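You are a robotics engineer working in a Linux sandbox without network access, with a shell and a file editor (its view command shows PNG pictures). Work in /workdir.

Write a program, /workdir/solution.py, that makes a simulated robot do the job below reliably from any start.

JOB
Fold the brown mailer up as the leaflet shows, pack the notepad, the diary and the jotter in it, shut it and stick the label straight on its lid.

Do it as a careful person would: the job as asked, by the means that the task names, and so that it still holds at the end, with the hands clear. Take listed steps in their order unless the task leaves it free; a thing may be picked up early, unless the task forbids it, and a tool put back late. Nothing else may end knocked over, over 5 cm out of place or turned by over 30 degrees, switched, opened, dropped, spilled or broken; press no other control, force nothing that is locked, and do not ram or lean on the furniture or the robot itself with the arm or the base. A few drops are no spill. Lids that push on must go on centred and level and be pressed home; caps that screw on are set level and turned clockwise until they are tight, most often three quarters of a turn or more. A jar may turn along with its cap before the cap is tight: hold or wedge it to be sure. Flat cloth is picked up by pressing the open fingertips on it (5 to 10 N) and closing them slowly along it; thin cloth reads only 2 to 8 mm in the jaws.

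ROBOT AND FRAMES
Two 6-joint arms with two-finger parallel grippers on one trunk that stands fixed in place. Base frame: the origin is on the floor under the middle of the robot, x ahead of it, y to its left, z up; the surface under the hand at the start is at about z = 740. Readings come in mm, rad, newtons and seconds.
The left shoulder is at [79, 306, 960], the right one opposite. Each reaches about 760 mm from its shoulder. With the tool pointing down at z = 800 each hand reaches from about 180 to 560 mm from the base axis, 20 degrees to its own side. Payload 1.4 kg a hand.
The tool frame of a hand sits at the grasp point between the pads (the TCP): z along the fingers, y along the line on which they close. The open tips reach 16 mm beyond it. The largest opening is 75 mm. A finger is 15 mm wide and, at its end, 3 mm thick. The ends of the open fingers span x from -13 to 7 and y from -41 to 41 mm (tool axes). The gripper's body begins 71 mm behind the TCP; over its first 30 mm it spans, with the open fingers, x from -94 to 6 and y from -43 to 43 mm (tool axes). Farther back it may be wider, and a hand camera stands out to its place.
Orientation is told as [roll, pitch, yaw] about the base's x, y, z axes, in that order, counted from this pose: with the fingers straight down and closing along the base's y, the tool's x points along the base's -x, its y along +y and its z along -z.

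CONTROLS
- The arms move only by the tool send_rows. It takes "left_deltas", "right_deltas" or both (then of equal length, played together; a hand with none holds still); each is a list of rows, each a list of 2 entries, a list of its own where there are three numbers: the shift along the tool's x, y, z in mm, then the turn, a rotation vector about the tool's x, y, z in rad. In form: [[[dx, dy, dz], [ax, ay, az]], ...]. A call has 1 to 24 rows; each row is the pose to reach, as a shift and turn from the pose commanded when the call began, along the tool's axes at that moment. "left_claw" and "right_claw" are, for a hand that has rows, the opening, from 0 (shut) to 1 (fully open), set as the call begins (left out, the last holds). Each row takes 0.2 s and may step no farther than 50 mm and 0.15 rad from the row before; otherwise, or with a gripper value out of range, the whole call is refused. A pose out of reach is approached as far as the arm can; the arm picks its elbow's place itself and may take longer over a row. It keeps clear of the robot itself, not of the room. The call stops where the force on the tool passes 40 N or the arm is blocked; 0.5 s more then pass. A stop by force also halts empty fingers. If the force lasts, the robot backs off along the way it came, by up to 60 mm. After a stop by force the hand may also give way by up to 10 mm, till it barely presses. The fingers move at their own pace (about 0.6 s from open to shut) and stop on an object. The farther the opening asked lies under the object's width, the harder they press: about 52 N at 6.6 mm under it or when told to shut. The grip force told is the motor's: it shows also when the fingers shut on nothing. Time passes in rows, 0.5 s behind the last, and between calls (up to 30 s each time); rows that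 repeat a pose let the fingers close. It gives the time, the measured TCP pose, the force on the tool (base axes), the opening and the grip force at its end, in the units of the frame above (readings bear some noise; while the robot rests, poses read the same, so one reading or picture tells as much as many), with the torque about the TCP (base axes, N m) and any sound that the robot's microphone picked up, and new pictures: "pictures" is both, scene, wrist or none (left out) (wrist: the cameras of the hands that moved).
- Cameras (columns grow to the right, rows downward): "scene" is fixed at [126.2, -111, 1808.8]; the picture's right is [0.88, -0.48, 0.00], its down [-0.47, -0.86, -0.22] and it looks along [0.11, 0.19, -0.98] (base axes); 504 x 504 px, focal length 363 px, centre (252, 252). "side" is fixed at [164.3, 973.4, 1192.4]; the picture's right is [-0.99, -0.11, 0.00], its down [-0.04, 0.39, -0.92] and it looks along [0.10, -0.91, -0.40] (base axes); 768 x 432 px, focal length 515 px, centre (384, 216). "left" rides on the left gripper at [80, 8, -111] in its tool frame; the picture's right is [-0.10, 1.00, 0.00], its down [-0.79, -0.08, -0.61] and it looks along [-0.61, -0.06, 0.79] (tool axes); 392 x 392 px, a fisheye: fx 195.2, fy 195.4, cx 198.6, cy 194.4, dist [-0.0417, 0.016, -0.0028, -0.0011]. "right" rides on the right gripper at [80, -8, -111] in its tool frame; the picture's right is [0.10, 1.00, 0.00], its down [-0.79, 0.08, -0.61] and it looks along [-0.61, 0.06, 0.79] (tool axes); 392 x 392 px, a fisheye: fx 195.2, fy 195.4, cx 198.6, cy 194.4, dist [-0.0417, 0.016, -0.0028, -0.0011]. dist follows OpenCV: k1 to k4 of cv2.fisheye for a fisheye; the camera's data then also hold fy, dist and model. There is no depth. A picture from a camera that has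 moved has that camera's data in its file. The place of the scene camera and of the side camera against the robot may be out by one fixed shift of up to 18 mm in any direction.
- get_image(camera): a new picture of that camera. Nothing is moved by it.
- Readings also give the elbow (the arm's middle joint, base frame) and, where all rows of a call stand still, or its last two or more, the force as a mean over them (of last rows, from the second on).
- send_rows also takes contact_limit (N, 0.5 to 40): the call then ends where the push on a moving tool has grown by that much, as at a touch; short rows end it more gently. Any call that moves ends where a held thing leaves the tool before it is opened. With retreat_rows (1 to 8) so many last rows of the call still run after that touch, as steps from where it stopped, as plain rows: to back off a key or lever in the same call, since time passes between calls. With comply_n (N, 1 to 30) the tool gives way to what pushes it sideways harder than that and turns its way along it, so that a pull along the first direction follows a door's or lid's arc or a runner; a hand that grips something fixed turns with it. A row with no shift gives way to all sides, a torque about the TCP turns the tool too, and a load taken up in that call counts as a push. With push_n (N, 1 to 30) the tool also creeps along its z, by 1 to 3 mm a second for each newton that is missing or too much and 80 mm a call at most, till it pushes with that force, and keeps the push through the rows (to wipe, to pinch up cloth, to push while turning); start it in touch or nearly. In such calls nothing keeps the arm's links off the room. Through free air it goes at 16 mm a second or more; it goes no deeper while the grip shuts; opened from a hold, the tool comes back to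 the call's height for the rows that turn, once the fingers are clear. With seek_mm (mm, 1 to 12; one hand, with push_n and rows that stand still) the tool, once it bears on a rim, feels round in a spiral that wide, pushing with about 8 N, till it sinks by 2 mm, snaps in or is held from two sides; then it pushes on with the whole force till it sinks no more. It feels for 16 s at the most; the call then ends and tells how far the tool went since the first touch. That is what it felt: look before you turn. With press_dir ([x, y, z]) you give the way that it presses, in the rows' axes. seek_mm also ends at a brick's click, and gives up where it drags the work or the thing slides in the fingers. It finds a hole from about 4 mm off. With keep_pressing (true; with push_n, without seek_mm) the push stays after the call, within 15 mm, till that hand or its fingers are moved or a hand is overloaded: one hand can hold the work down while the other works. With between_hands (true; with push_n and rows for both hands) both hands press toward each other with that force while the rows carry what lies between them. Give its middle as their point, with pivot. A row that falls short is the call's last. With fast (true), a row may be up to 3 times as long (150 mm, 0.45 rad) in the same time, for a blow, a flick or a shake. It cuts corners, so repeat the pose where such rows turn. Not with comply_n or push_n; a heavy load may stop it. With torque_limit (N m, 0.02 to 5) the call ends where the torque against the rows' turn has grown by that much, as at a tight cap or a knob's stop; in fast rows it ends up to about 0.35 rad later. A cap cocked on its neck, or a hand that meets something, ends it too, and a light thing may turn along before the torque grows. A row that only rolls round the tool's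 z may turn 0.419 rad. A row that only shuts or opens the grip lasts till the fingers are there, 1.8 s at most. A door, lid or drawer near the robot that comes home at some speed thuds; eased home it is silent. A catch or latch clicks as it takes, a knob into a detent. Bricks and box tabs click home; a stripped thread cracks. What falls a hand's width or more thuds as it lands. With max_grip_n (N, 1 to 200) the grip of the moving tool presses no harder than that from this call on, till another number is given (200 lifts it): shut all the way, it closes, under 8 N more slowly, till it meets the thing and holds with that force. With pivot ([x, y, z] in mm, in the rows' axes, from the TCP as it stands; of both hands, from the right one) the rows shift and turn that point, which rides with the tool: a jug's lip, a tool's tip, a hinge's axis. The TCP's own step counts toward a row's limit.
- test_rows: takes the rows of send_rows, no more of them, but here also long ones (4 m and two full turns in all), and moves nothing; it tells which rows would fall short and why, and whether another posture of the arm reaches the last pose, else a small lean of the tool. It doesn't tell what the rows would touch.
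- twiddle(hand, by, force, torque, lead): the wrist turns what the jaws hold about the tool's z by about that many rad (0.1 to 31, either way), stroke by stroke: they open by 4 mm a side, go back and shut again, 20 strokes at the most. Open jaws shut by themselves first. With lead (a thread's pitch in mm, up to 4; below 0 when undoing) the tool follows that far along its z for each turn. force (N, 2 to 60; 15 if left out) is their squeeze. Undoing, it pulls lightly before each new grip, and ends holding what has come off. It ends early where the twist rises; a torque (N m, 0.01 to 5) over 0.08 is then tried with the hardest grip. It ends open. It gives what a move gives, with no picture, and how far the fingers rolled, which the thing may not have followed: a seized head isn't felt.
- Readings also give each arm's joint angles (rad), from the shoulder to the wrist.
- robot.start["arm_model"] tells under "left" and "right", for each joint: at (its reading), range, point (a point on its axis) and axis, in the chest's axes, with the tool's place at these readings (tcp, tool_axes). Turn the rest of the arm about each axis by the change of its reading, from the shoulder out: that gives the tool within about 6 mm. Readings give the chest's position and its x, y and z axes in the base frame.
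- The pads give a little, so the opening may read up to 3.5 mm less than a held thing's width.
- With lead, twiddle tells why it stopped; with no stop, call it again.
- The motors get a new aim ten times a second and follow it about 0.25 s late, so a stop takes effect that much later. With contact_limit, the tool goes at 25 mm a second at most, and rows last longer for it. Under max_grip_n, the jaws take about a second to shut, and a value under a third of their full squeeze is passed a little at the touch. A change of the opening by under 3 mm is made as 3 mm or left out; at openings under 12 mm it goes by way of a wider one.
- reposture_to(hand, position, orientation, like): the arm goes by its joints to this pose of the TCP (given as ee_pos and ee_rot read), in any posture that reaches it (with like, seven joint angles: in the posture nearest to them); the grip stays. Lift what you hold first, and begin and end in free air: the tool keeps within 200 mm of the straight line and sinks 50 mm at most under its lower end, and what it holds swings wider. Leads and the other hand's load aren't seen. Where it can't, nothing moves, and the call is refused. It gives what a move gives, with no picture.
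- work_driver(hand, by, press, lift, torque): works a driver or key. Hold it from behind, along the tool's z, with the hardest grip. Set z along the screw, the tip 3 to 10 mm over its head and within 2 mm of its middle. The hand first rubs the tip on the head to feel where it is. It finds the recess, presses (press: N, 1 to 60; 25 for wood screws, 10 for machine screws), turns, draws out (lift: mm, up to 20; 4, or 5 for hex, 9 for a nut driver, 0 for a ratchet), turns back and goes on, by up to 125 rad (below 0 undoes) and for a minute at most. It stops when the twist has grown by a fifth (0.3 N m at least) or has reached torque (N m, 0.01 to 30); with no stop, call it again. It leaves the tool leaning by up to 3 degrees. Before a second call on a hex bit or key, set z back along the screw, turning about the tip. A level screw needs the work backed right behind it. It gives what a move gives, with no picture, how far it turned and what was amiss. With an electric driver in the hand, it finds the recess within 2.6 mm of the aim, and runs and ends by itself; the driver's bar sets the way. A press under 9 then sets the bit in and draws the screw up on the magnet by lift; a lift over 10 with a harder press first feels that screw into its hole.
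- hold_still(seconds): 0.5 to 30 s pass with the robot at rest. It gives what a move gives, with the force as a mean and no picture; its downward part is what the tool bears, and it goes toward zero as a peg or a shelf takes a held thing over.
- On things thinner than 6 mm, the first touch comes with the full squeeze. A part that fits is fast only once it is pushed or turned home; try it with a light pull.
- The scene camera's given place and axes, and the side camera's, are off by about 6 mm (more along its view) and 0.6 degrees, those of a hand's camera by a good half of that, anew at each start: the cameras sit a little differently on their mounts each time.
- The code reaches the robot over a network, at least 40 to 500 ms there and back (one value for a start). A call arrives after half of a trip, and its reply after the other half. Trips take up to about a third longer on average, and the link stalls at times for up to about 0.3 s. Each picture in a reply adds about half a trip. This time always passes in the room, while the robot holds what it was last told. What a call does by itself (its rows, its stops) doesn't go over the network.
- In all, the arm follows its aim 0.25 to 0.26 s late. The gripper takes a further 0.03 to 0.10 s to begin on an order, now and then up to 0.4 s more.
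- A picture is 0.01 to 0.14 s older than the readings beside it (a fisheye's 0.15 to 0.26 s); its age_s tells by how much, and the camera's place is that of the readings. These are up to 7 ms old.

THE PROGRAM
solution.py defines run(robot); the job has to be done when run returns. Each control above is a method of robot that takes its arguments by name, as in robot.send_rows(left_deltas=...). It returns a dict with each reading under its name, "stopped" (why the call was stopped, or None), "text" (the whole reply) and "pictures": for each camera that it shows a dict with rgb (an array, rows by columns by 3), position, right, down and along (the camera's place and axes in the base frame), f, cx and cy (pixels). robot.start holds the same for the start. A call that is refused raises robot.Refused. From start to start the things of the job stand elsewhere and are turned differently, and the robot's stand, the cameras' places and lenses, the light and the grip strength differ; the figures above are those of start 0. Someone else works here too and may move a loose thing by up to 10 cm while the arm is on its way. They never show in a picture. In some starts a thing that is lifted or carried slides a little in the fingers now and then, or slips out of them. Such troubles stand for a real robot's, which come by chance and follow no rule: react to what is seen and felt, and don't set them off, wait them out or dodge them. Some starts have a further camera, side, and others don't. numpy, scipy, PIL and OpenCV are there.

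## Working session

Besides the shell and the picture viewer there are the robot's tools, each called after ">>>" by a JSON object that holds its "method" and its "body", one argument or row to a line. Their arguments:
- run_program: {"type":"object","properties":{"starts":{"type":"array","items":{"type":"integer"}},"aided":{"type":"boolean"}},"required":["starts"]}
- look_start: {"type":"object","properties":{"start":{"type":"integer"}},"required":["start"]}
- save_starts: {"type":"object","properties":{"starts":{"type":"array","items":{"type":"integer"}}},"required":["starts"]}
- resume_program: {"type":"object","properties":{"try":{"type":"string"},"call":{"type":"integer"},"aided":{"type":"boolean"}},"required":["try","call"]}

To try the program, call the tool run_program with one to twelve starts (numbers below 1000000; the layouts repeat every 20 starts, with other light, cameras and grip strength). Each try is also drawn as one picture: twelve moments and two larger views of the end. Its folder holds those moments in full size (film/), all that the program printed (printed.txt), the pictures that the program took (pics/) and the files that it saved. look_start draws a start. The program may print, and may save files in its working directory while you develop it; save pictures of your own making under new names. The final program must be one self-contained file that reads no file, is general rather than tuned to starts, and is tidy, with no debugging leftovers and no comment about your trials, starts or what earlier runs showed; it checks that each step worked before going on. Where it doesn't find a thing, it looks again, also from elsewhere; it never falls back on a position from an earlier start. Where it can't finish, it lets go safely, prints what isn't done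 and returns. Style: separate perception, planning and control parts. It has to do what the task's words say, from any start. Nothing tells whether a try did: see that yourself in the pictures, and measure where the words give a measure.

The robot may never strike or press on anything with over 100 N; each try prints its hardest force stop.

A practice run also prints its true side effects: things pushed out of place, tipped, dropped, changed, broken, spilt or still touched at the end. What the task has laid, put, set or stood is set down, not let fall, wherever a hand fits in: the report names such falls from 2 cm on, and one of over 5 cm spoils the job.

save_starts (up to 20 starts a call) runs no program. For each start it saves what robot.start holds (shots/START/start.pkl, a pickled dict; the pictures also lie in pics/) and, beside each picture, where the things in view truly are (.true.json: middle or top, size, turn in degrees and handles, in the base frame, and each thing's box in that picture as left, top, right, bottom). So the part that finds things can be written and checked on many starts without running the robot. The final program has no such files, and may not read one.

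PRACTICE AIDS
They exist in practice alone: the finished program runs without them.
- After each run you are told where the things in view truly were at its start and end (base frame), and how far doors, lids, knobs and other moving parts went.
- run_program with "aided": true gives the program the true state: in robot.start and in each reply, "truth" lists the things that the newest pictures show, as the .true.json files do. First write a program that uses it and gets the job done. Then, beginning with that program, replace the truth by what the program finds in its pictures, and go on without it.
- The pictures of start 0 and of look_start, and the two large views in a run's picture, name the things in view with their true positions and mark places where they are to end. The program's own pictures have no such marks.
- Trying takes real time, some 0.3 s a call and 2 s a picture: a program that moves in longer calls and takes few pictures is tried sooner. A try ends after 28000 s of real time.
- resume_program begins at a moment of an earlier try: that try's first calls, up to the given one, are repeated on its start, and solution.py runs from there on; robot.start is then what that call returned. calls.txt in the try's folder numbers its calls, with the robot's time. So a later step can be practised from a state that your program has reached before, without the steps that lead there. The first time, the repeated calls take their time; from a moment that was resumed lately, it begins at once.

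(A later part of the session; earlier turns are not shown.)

View /workdir/v/a.png

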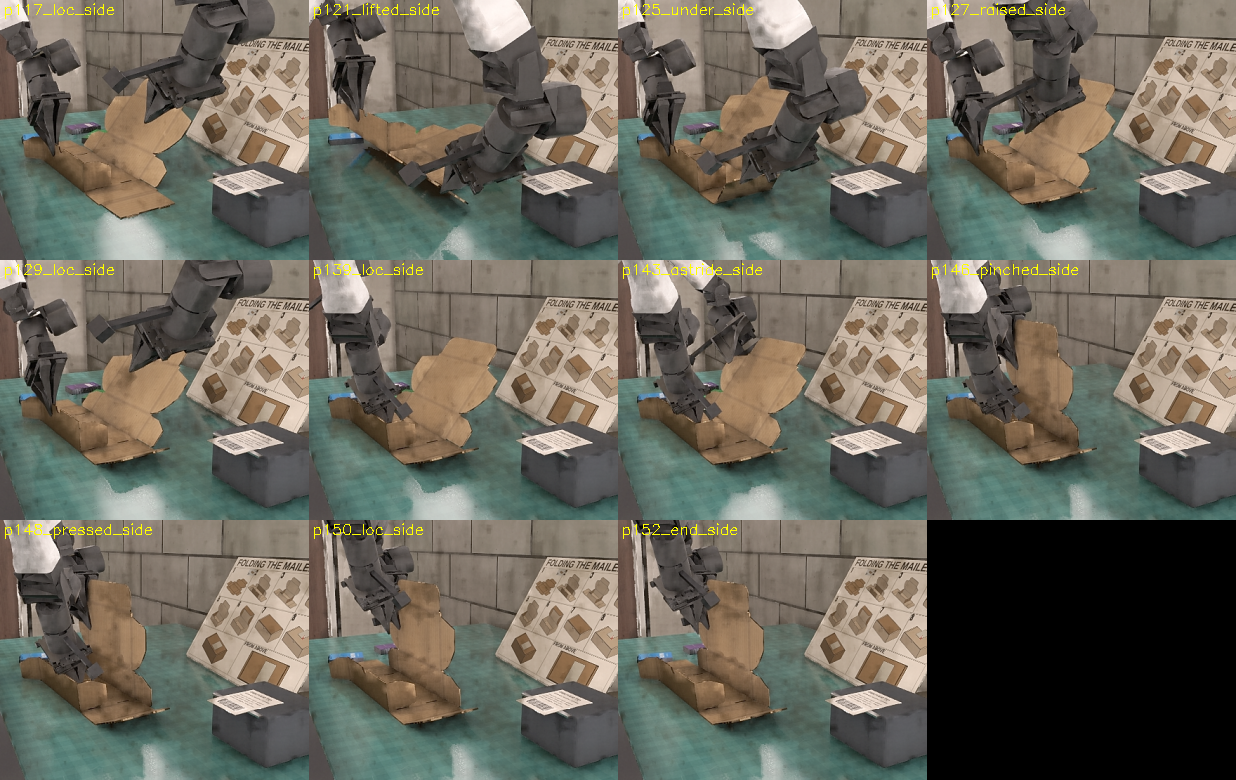

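```bash
cd /workdir && ls && wc -l src/*.py && cat src/g_job.py
```

```text
__pycache__
build.py
clr.py
col.py
dev.py
geo0.py
harness.py
ik.py
lib.py
mont.py
pics
runs
shots
solution.py
src
start0
t1.py
t10.py
t11.py
t12.py
t13.py
t14.py
t15.py
t16.py
t17.py
t18.py
t19.py
t2.py
t20.py
t21.py
t22.py
t23.py
t24.py
t25.py
t3.py
t4.py
t5.py
t6.py
t7.py
t8.py
t9.py
tl.py
v
  169 src/a_geometry.py
  122 src/b_arm.py
  179 src/c_vision.py
   96 src/d_scene.py
< truncated lines 124-281 >
...elf.braced(hand, sweep), speed=100, rest=1)

    def overfold_back_wall(self, hand):
        rig, holder, anchor = self.rig, OTHER[hand], (48, 0, 0)
        rig.move({hand: [self.aim(hand, (100, 230, 130), (0, 0, 55)), self.on_lid(hand, 42, 92, 180, (0, 0, 65))],
                  holder: [self.aim(holder, (-45, 200, 110), (0, 5, 10)), self.aim(holder, (-15, 200, 40), anchor)]},
                 claws={hand: 0, holder: 70})
        self.hold(holder, (-15, 200, CARD), anchor, 28)

        def on(angle, moment=0.0):
            turn = (np.interp(angle, (70, 170), (0, -60)), 0, np.interp(angle, (70, 170), (65, 35)))
            return self.on_lid(hand, angle, 92, 72, turn, moment, gap=4)

        def reached():
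            u, _, z = self.here(hand) - (59, 0, CARD / 2)
            return np.degrees(np.arctan2(z, u) + 4 / np.hypot(u, z))

        rig.move(self.braced(hand, [on(*step) for step in ((42,), (55, 50), (70, 150), (85, 280), (100, 400),
                                                           (115, 470), (130, 540))]), speed=100, rest=1)
        for moment in (680, 800, 900, 1000, 1100):
            self.note(f"{moment}_{reached():.0f}")
            if reached() > 149:
                break
            rig.move(self.braced(hand, [on(reached() + 4, moment)]), rest=1)
        back = [on(*step) for step in ((140, 350), (125, 230), (110, 130), (95, 30), (80,), (70,))]
        rig.move(self.braced(hand, back + [self.by(hand, back[-1], (0, 110, 10))]), speed=80)
        self.note("back")

    def tip_back(self, hand):
        rig, turn = self.rig, (-90, 25, 35)
        self.lift_off([OTHER[hand]], 60)
        rig.move({hand: [self.aim(hand, (60, 200, 160), (-45, 10, 45)), self.aim(hand, (0, 170, 175), turn),
                         self.aim(hand, (10, 60, 175), turn)],
                  OTHER[hand]: self.aim(OTHER[hand], (-50, 260, 170), (-90, 20, 15))})
        rig.move({hand: [self.on_lid(hand, angle, 175, 60, turn, gap=-4) for angle in (85, 68, 50, 35, 22)]},
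                 speed=120, rest=1)

    def raise_front_wall(self, hand, goal):
        rig, other, turn, grip = self.rig, OTHER[hand], (-90, 0, 20), (-59, 60, 34)
        self.locate()
        tilt = self.tilt
        rig.move({hand: self.aim(hand, (-59, 70, 85), turn, frame=self.wall("front", 0, tilt))}, claws={hand: 45})
        rig.move({hand: self.aim(hand, grip, turn, frame=self.wall("front", 0, tilt))}, speed=80, rest=1)
        rig.grip(hand, 0, 8, max_grip_n=30)
        self.note("pinched")
        aim = rig[other].aim
        rig.move({other: [aim.shifted(self.box.R @ (0, 60 * SIDE[other], 40)),
                          self.aim(other, (60, 250, 150), (-60, 10, 40))]})
        steps = [(tilt * (1 - share), 100 * share) for share in (0.2, 0.5, 0.8, 1.0)]
        rig.move({hand: [self.aim(hand, grip, turn, (0, 0, -7), frame=self.wall("front", angle, rise))
                         for rise, angle in steps]}, speed=80, rest=1)
        self.note("folded")
        self.locate()
        start, aims = self.box, []
        grip = self.here(hand)
        for share in (0, 0.5, 1):
            self.box = start.toward(goal, share)
            aims.append(self.aim(hand, (-59, grip[1], grip[2] + 2), turn))
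        rig.move({hand: aims + [self.aim(hand, (-59, grip[1], grip[2]), turn, (0, 0, -3))]}, speed=80, rest=1)
        self.locate()

    def on_front_wall(self, hand, angle, force=(0, 0, 0), rise=0.0, tilt=0.0, at=(36, 34)):
        return self.aim(hand, (-59, at[0], at[1] + rise), (-90, 0, 42), force, frame=self.wall("front", angle, tilt))

    def overfold_front_wall(self, hand):
        """Press the front wall nearly flat, so that it springs back to upright."""
        rig, holder, held, turn = self.rig, OTHER[hand], (-90, 0, 42), (0, 0, 25)

        def on(angle, moment=0.0, gap=2.0):
            radial, tangent = ry(angle)[:, 0] * -1, ry(angle)[:, 2]
            return self.aim(hand, vec(-59, 20, CARD / 2) + 47 * radial - gap * tangent, turn,
                            moment / 47 * (tangent - 0.3 * radial))

        rig.move({holder: [self.aim(holder, (20, 120, 110), held), self.aim(holder, (25, 55, 50), held)]},
                 claws={holder: 0})
        self.hold(holder, (25, 55, CARD), held, 22)
        rig.move({hand: rig[hand].aim.shifted(0, (0, 0, 0))}, claws={hand: 40}, rest=3)
        rig.move({hand: [rig[hand].aim.shifted((0, 0, 60)), self.aim(hand, (-125, 40, 90), turn),
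                         self.aim(hand, (-120, 20, 42), turn)]}, claws={hand: 0})
        rig.move(self.braced(hand, [on(*step) for step in (
            (60, 0, 20), (75, 200, 14), (90, 400, 12), (110, 450, 9), (130, 500, 5), (145, 750), (157, 1050),
            (164, 1300))]), speed=80, rest=2)
        self.note("flat")
        rig.move(self.braced(hand, [on(*step) for step in ((160, 600), (145, 400, 3), (125, 250, 5), (105, 80, 10),
                                                           (90, 0, 25), (90, 0, 45))]), speed=80)
        self.note("front")

    def astride_lid(self, hand, angle, radius, v, opening, force=(0, 0, 0)):
        """The fork about the lid's side edge, its rear finger at the lid's outer face."""
        aim = self.on_lid(hand, angle, radius, v, (0, 0, 62), point=TIP + (0, opening / 2, 0))
        aim.R = aim.R @ rz(SIDE[hand] * min(angle, 90))
        aim.force = self.box.R @ force
        return aim

    def take_lid(self, hand):
        """Pinch the lid from the side and hold the back wall upright by it."""
        rig, start = self.rig, self.folds["back"] - 9
        rig.move({hand: [self.aim(hand, (60, 200, 170), (-30, 0, 50)), self.astride_lid(hand, start, 122, 175, 75)]},
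                 claws={hand: FULL_OPENING})
        rig.move({hand: self.astride_lid(hand, start, 120, 80, 75)}, speed=100)
        self.note("astride")
        rig.move(self.braced(hand, [self.astride_lid(hand, angle, 108, 80, 75, push * ry(-angle)[:, 2])
                                    for angle, push in ((start + 12, 0.5), (75, 2), (90, 3))]), speed=100)
        rig.move({hand: [self.astride_lid(hand, 90, 108, 80, opening, (-3, 0, 0)) for opening in (50, 25, 3)]},
                 claws={hand: 0}, rest=4, max_grip_n=200)
        self.note("pinched")
        rig.move({hand: self.astride_lid(hand, 90, 108, 80, 3, (-4, 0, -20))}, rest=1)
        self.note("pressed")

    def take_front_wall(self, hand):
        rig, angle = self.rig, self.folds["front"]
        rig.move({hand: [self.aim(hand, (-40, 130, 130), (-45, 10, 35)), self.on_front_wall(hand, angle, rise=50)]},
                 claws={hand: 30})
        rig.move({hand: self.on_front_wall(hand, angle)}, speed=80, rest=1)
        rig.grip(hand, 0, 7, max_grip_n=45)
        rig.move({hand: [self.on_front_wall(hand, angle, (0, 0, -8)), self.on_front_wall(hand, 90, (0, 0, -8))]}, rest=1)

    def on_ear(self, hand, name, angle, push=0.0):
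        """A fingertip on the outer face of the ear of the front or back wall."""
        s, t = (1 if name == "back" else -1), np.radians(angle)
        radial, tangent = vec(-s * np.sin(t), np.cos(t), 0), vec(-s * np.cos(t), -np.sin(t), 0)
        lean = self.box.inv() @ self.wall(name)
        if name == "back":
            turn = (0, np.interp(angle, (0, 95, 120), (0, 20, 22)), np.interp(angle, (20, 70, 160), (45, 38, 15)))
            gap = np.interp(angle, (0, 90, 150), (6, 2, 6))
        else:
            turn = (50, np.interp(angle, (-40, 0), (0, 5)), np.interp(angle, (-40, 95), (10, 25)))
            gap = 5
        return self.aim(hand, lean(vec(59 * s, 105, 32) + 39 * radial - gap * tangent), turn, push * lean.R @ tangent)

    def by(self, hand, aim, d, force=None):
        """An aim shifted along the mailer's axes, told for the left hand and mirrored for the right."""
        return aim.shifted(self.box.R @ (vec(1, SIDE[hand], 1) * d), force)

    def fold_ear(self, hand, name):
        rig, start = self.rig, min(self.folds.get(f"{hand} {name} ear", 0.0), 0.0)
        first = self.on_ear(hand, name, start - 22)
        sweep = [self.on_ear(hand, name, angle, np.interp(angle - start, (0, 30, 100), (0, 1.0, 1.6)))
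                 for angle in np.linspace(start, 168 if name == 'back' else 160, 9)]
        approach = ((0, 45, 110), (0, 45, 52)) if name == "back" else ((0, 0, 70),)
        rig.move({hand: [self.by(hand, first, d) for d in approach] + [first]}, claws={hand: 0})
        rig.move({hand: sweep}, speed=100, rest=1)
        self.note("ear")
        back = [self.on_ear(hand, name, angle) for angle in (145, 125, 105, 85, 65)]
        rig.move({hand: back + [self.by(hand, back[-1], (0, 30, 70))]}, speed=100)

    def carry(self, hand, goal):
        rig, start, aim, aims = self.rig, self.box, self.rig[hand].aim, []
        held = start.inv() @ Pose(rig[hand].tip(), aim.R)
        for share in (0, 0.5, 1):
            pose = start.toward(goal, share) @ held
            aims.append(Aim(pose.p + (0, 0, 3), pose.R))
        rig.move({hand: aims + [aims[-1].shifted((0, 0, -3), (0, 0, -3))]}, speed=80, rest=1)
        self.box = goal

    def hold_floor(self, hand):
        turn = (-90, 20, 25)
        self.rig.move({hand: [self.aim(hand, (-10, 110, 150), turn), self.aim(hand, (-8, 10, 100), turn)]}, claws={hand: 0})
        self.hold(hand, (-8, 10, CARD), turn, 20)

    def lay_on_back(self, hand, goal):
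        """Roll the mailer over its back crease until the lid lies on the table, and drag it to the goal."""
        rig = self.rig
        grip = self.here(hand)

        def held(tilt, angle, rise=0.0, force=(0, 0, 0)):
            return self.aim(hand, (-59, grip[1], grip[2] + rise), (-90, 0, 42), force, frame=self.wall("front", angle, tilt))

        rig.move({hand: [held(tilt, angle) for tilt, angle in ((0, 90), (15, 72), (35, 60), (58, 52))]}, speed=100)
        start, aims = self.box, []
        for share in (0.5, 1.0):
            self.box = start.toward(goal, share)
            aims.append(held(58, 52).shifted((0, 0, 4)))
        rig.move({hand: aims + [held(58, 52)]}, speed=100, rest=1)
        rig.grip(hand, 30, 4)
        rig.move({hand: [held(58, 52, 50), held(58, 52, 50).shifted(self.box.R @ (30, 90 * SIDE[hand], 0))]})

    @property
    def lying(self):
        """The frame of the mailer on its back: its origin is on the table under the upright floor."""
        return self.box @ Pose((59 + CARD / 2, 0, 0))

    def square_up(self, hand):
        """Push the floor upright and the front wall level, and keep pressing on it."""
        rig, anchor, turn = self.rig, OTHER[hand], (-90, 10, 42)

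        def on_top(tilt, angle, gap=0.0, force=(0, 0, 0)):
            place = self.box.inv()(self.wall("front", angle, tilt)((-62 - gap, 0, 46))) + (0, -18, CARD / 2)
            return self.aim(hand, place, turn, force)

        first = on_top(self.tilt, self.folds["front"], 18)
        rig.move({anchor: self.aim(anchor, (175, 125, 50), (0, 10, 20)), hand: [first.shifted((0, 0, 40)), first]},
                 claws={hand: 0, anchor: 0})
        self.hold(anchor, (175, 125, CARD), (0, 10, 20), 14)
        self.note("anchored")
        rig.move({hand: [on_top(self.tilt, self.folds["front"], 0), on_top(68, 72, 0, (2.5, 0, -2)),
                         on_top(77, 83, 0, (2, 0, -5)), on_top(84, 91, 0, (0, 0, -13))]}, speed=60, rest=1)
        self.note("square")
        self.lift_off([anchor], 60)
        self.note("pressed")

    def on_side(self, hand, angles, radius, u, turn, moment=0.0, drag=0.0, gap=4.5, point=TIP, tilt=0.0):
        """A fingertip on the inner wall's outer face, at the angles of the side's three creases."""
        place = vec(u, 108.2, CARD / 2)
        for angle, length in zip(np.cumsum(angles), (58.1, 6.9, radius)):
            radial, tangent = rx(angle)[:, 1], rx(angle)[:, 2]
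            place = place + length * radial
        force = moment / (radius + (65 if angles[1] < 10 else 7)) * (tangent + drag * radial)
        frame = self.box.inv() @ self.tipped(tilt)
        return self.aim(hand, frame(place - gap * tangent), turn, frame.R @ force, point)

    def raise_side(self, hand):
        """Swing the side flap up once, so that it stays half raised and keeps the ears in."""
        rig, holder, low = self.rig, OTHER[hand], (0, 8, 45)
        at = self.here(holder)[1:]
        rig.move({holder: self.on_front_wall(holder, 90, at=at)})
        rig.move({hand: [self.aim(hand, (-30, 245, 130), low), self.aim(hand, (-30, 245, 48), low)],
                  holder: self.on_front_wall(holder, 90, (0, 0, 1), rise=75, at=at)}, speed=120, rest=1)
        self.note("lifted")
        rig.move({hand: self.aim(hand, (-30, 196, 46), low)}, speed=80)
        sweep = [self.on_side(hand, (angle, 0, 0), 34, u, turn, moment) for angle, u, turn, moment in (
            (30, -28, low, 200), (45, -24, low, 220), (65, -20, (0, 14, 44), 260), (88, -15, (0, 20, 35), 330))]
        rig.move({hand: sweep[0], holder: self.on_front_wall(holder, 90, rise=-1, at=at)}, speed=80)
        rig.move({hand: sweep[0], holder: self.on_front_wall(holder, 90, (0, 0, -18), at=at)}, rest=1)
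        self.note("under")
        rig.move(self.braced(hand, sweep), speed=100, rest=1)
        self.note("raised")
        back = [a.shifted(0, (0, 0, 0)) for a in sweep[:0:-1]]
        rig.move(self.braced(hand, back + [self.aim(hand, (-22, 235, 85), low), self.aim(hand, (-22, 220, 170), low)]))

    def let_go(self, hand, opening=30, back=60):
        """Stop pressing, open the fingers and draw them back along themselves."""
        rig = self.rig
        rig.move({hand: rig[hand].aim.shifted(0, (0, 0, 0))}, rest=1)
        rig.grip(hand, opening)
        rig.move({hand: rig[hand].aim.shifted(-back * rig[hand].aim.R[:, 2])})

    def roll_lying(self, hand):
        rig, finger = self.rig, TIP - (0, 22, 0)

        def on(angles, turn, moment=0.0, drag=0.0, gap=4.5, u=14):
            return self.on_side(hand, angles, 24, u, turn, moment, drag, gap, finger, 90)

        rest = self.folds[f"{hand} outer"]
        first = on((rest, 0, 0), (40, 15, 18), gap=16)
        rig.move({hand: [self.aim(hand, (120, 200, 190), (20, 10, 15)), first.shifted((0, 0, 100)), first]},
                 claws={hand: 44})
        self.note("behind")
        rig.move(self.braced(hand, [on((rest, 0, 0), (40, 15, 18)), on((70, 3, 3), (22, 5, 22), 150),
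                                    on((90, 8, 6), (5, -5, 22), 280)]), speed=80, rest=1)
        self.note("swung")
        holder = OTHER[hand]
        top = self.here(holder)
        rig.move({holder: self.aim(holder, (106.5, top[1], 119.5), (-90, 10, 42), (0, 0, -24))}, rest=1)
        self.note("pressed")
        for step in (((90, 35, 12), (10, -8, 16), 230, 0.2), ((90, 65, 14), (15, -11, 9), 260, 0.4),
                     ((90, 90, 18), (15, -14, 3), 280, 0.5), ((90, 92, 48), (10, -20, 0), 280, 0.5)):
            rig.move(self.braced(hand, [on(*step)]), speed=40, rest=1)
            self.note("roll")

    def note(self, tag):
        pass
```

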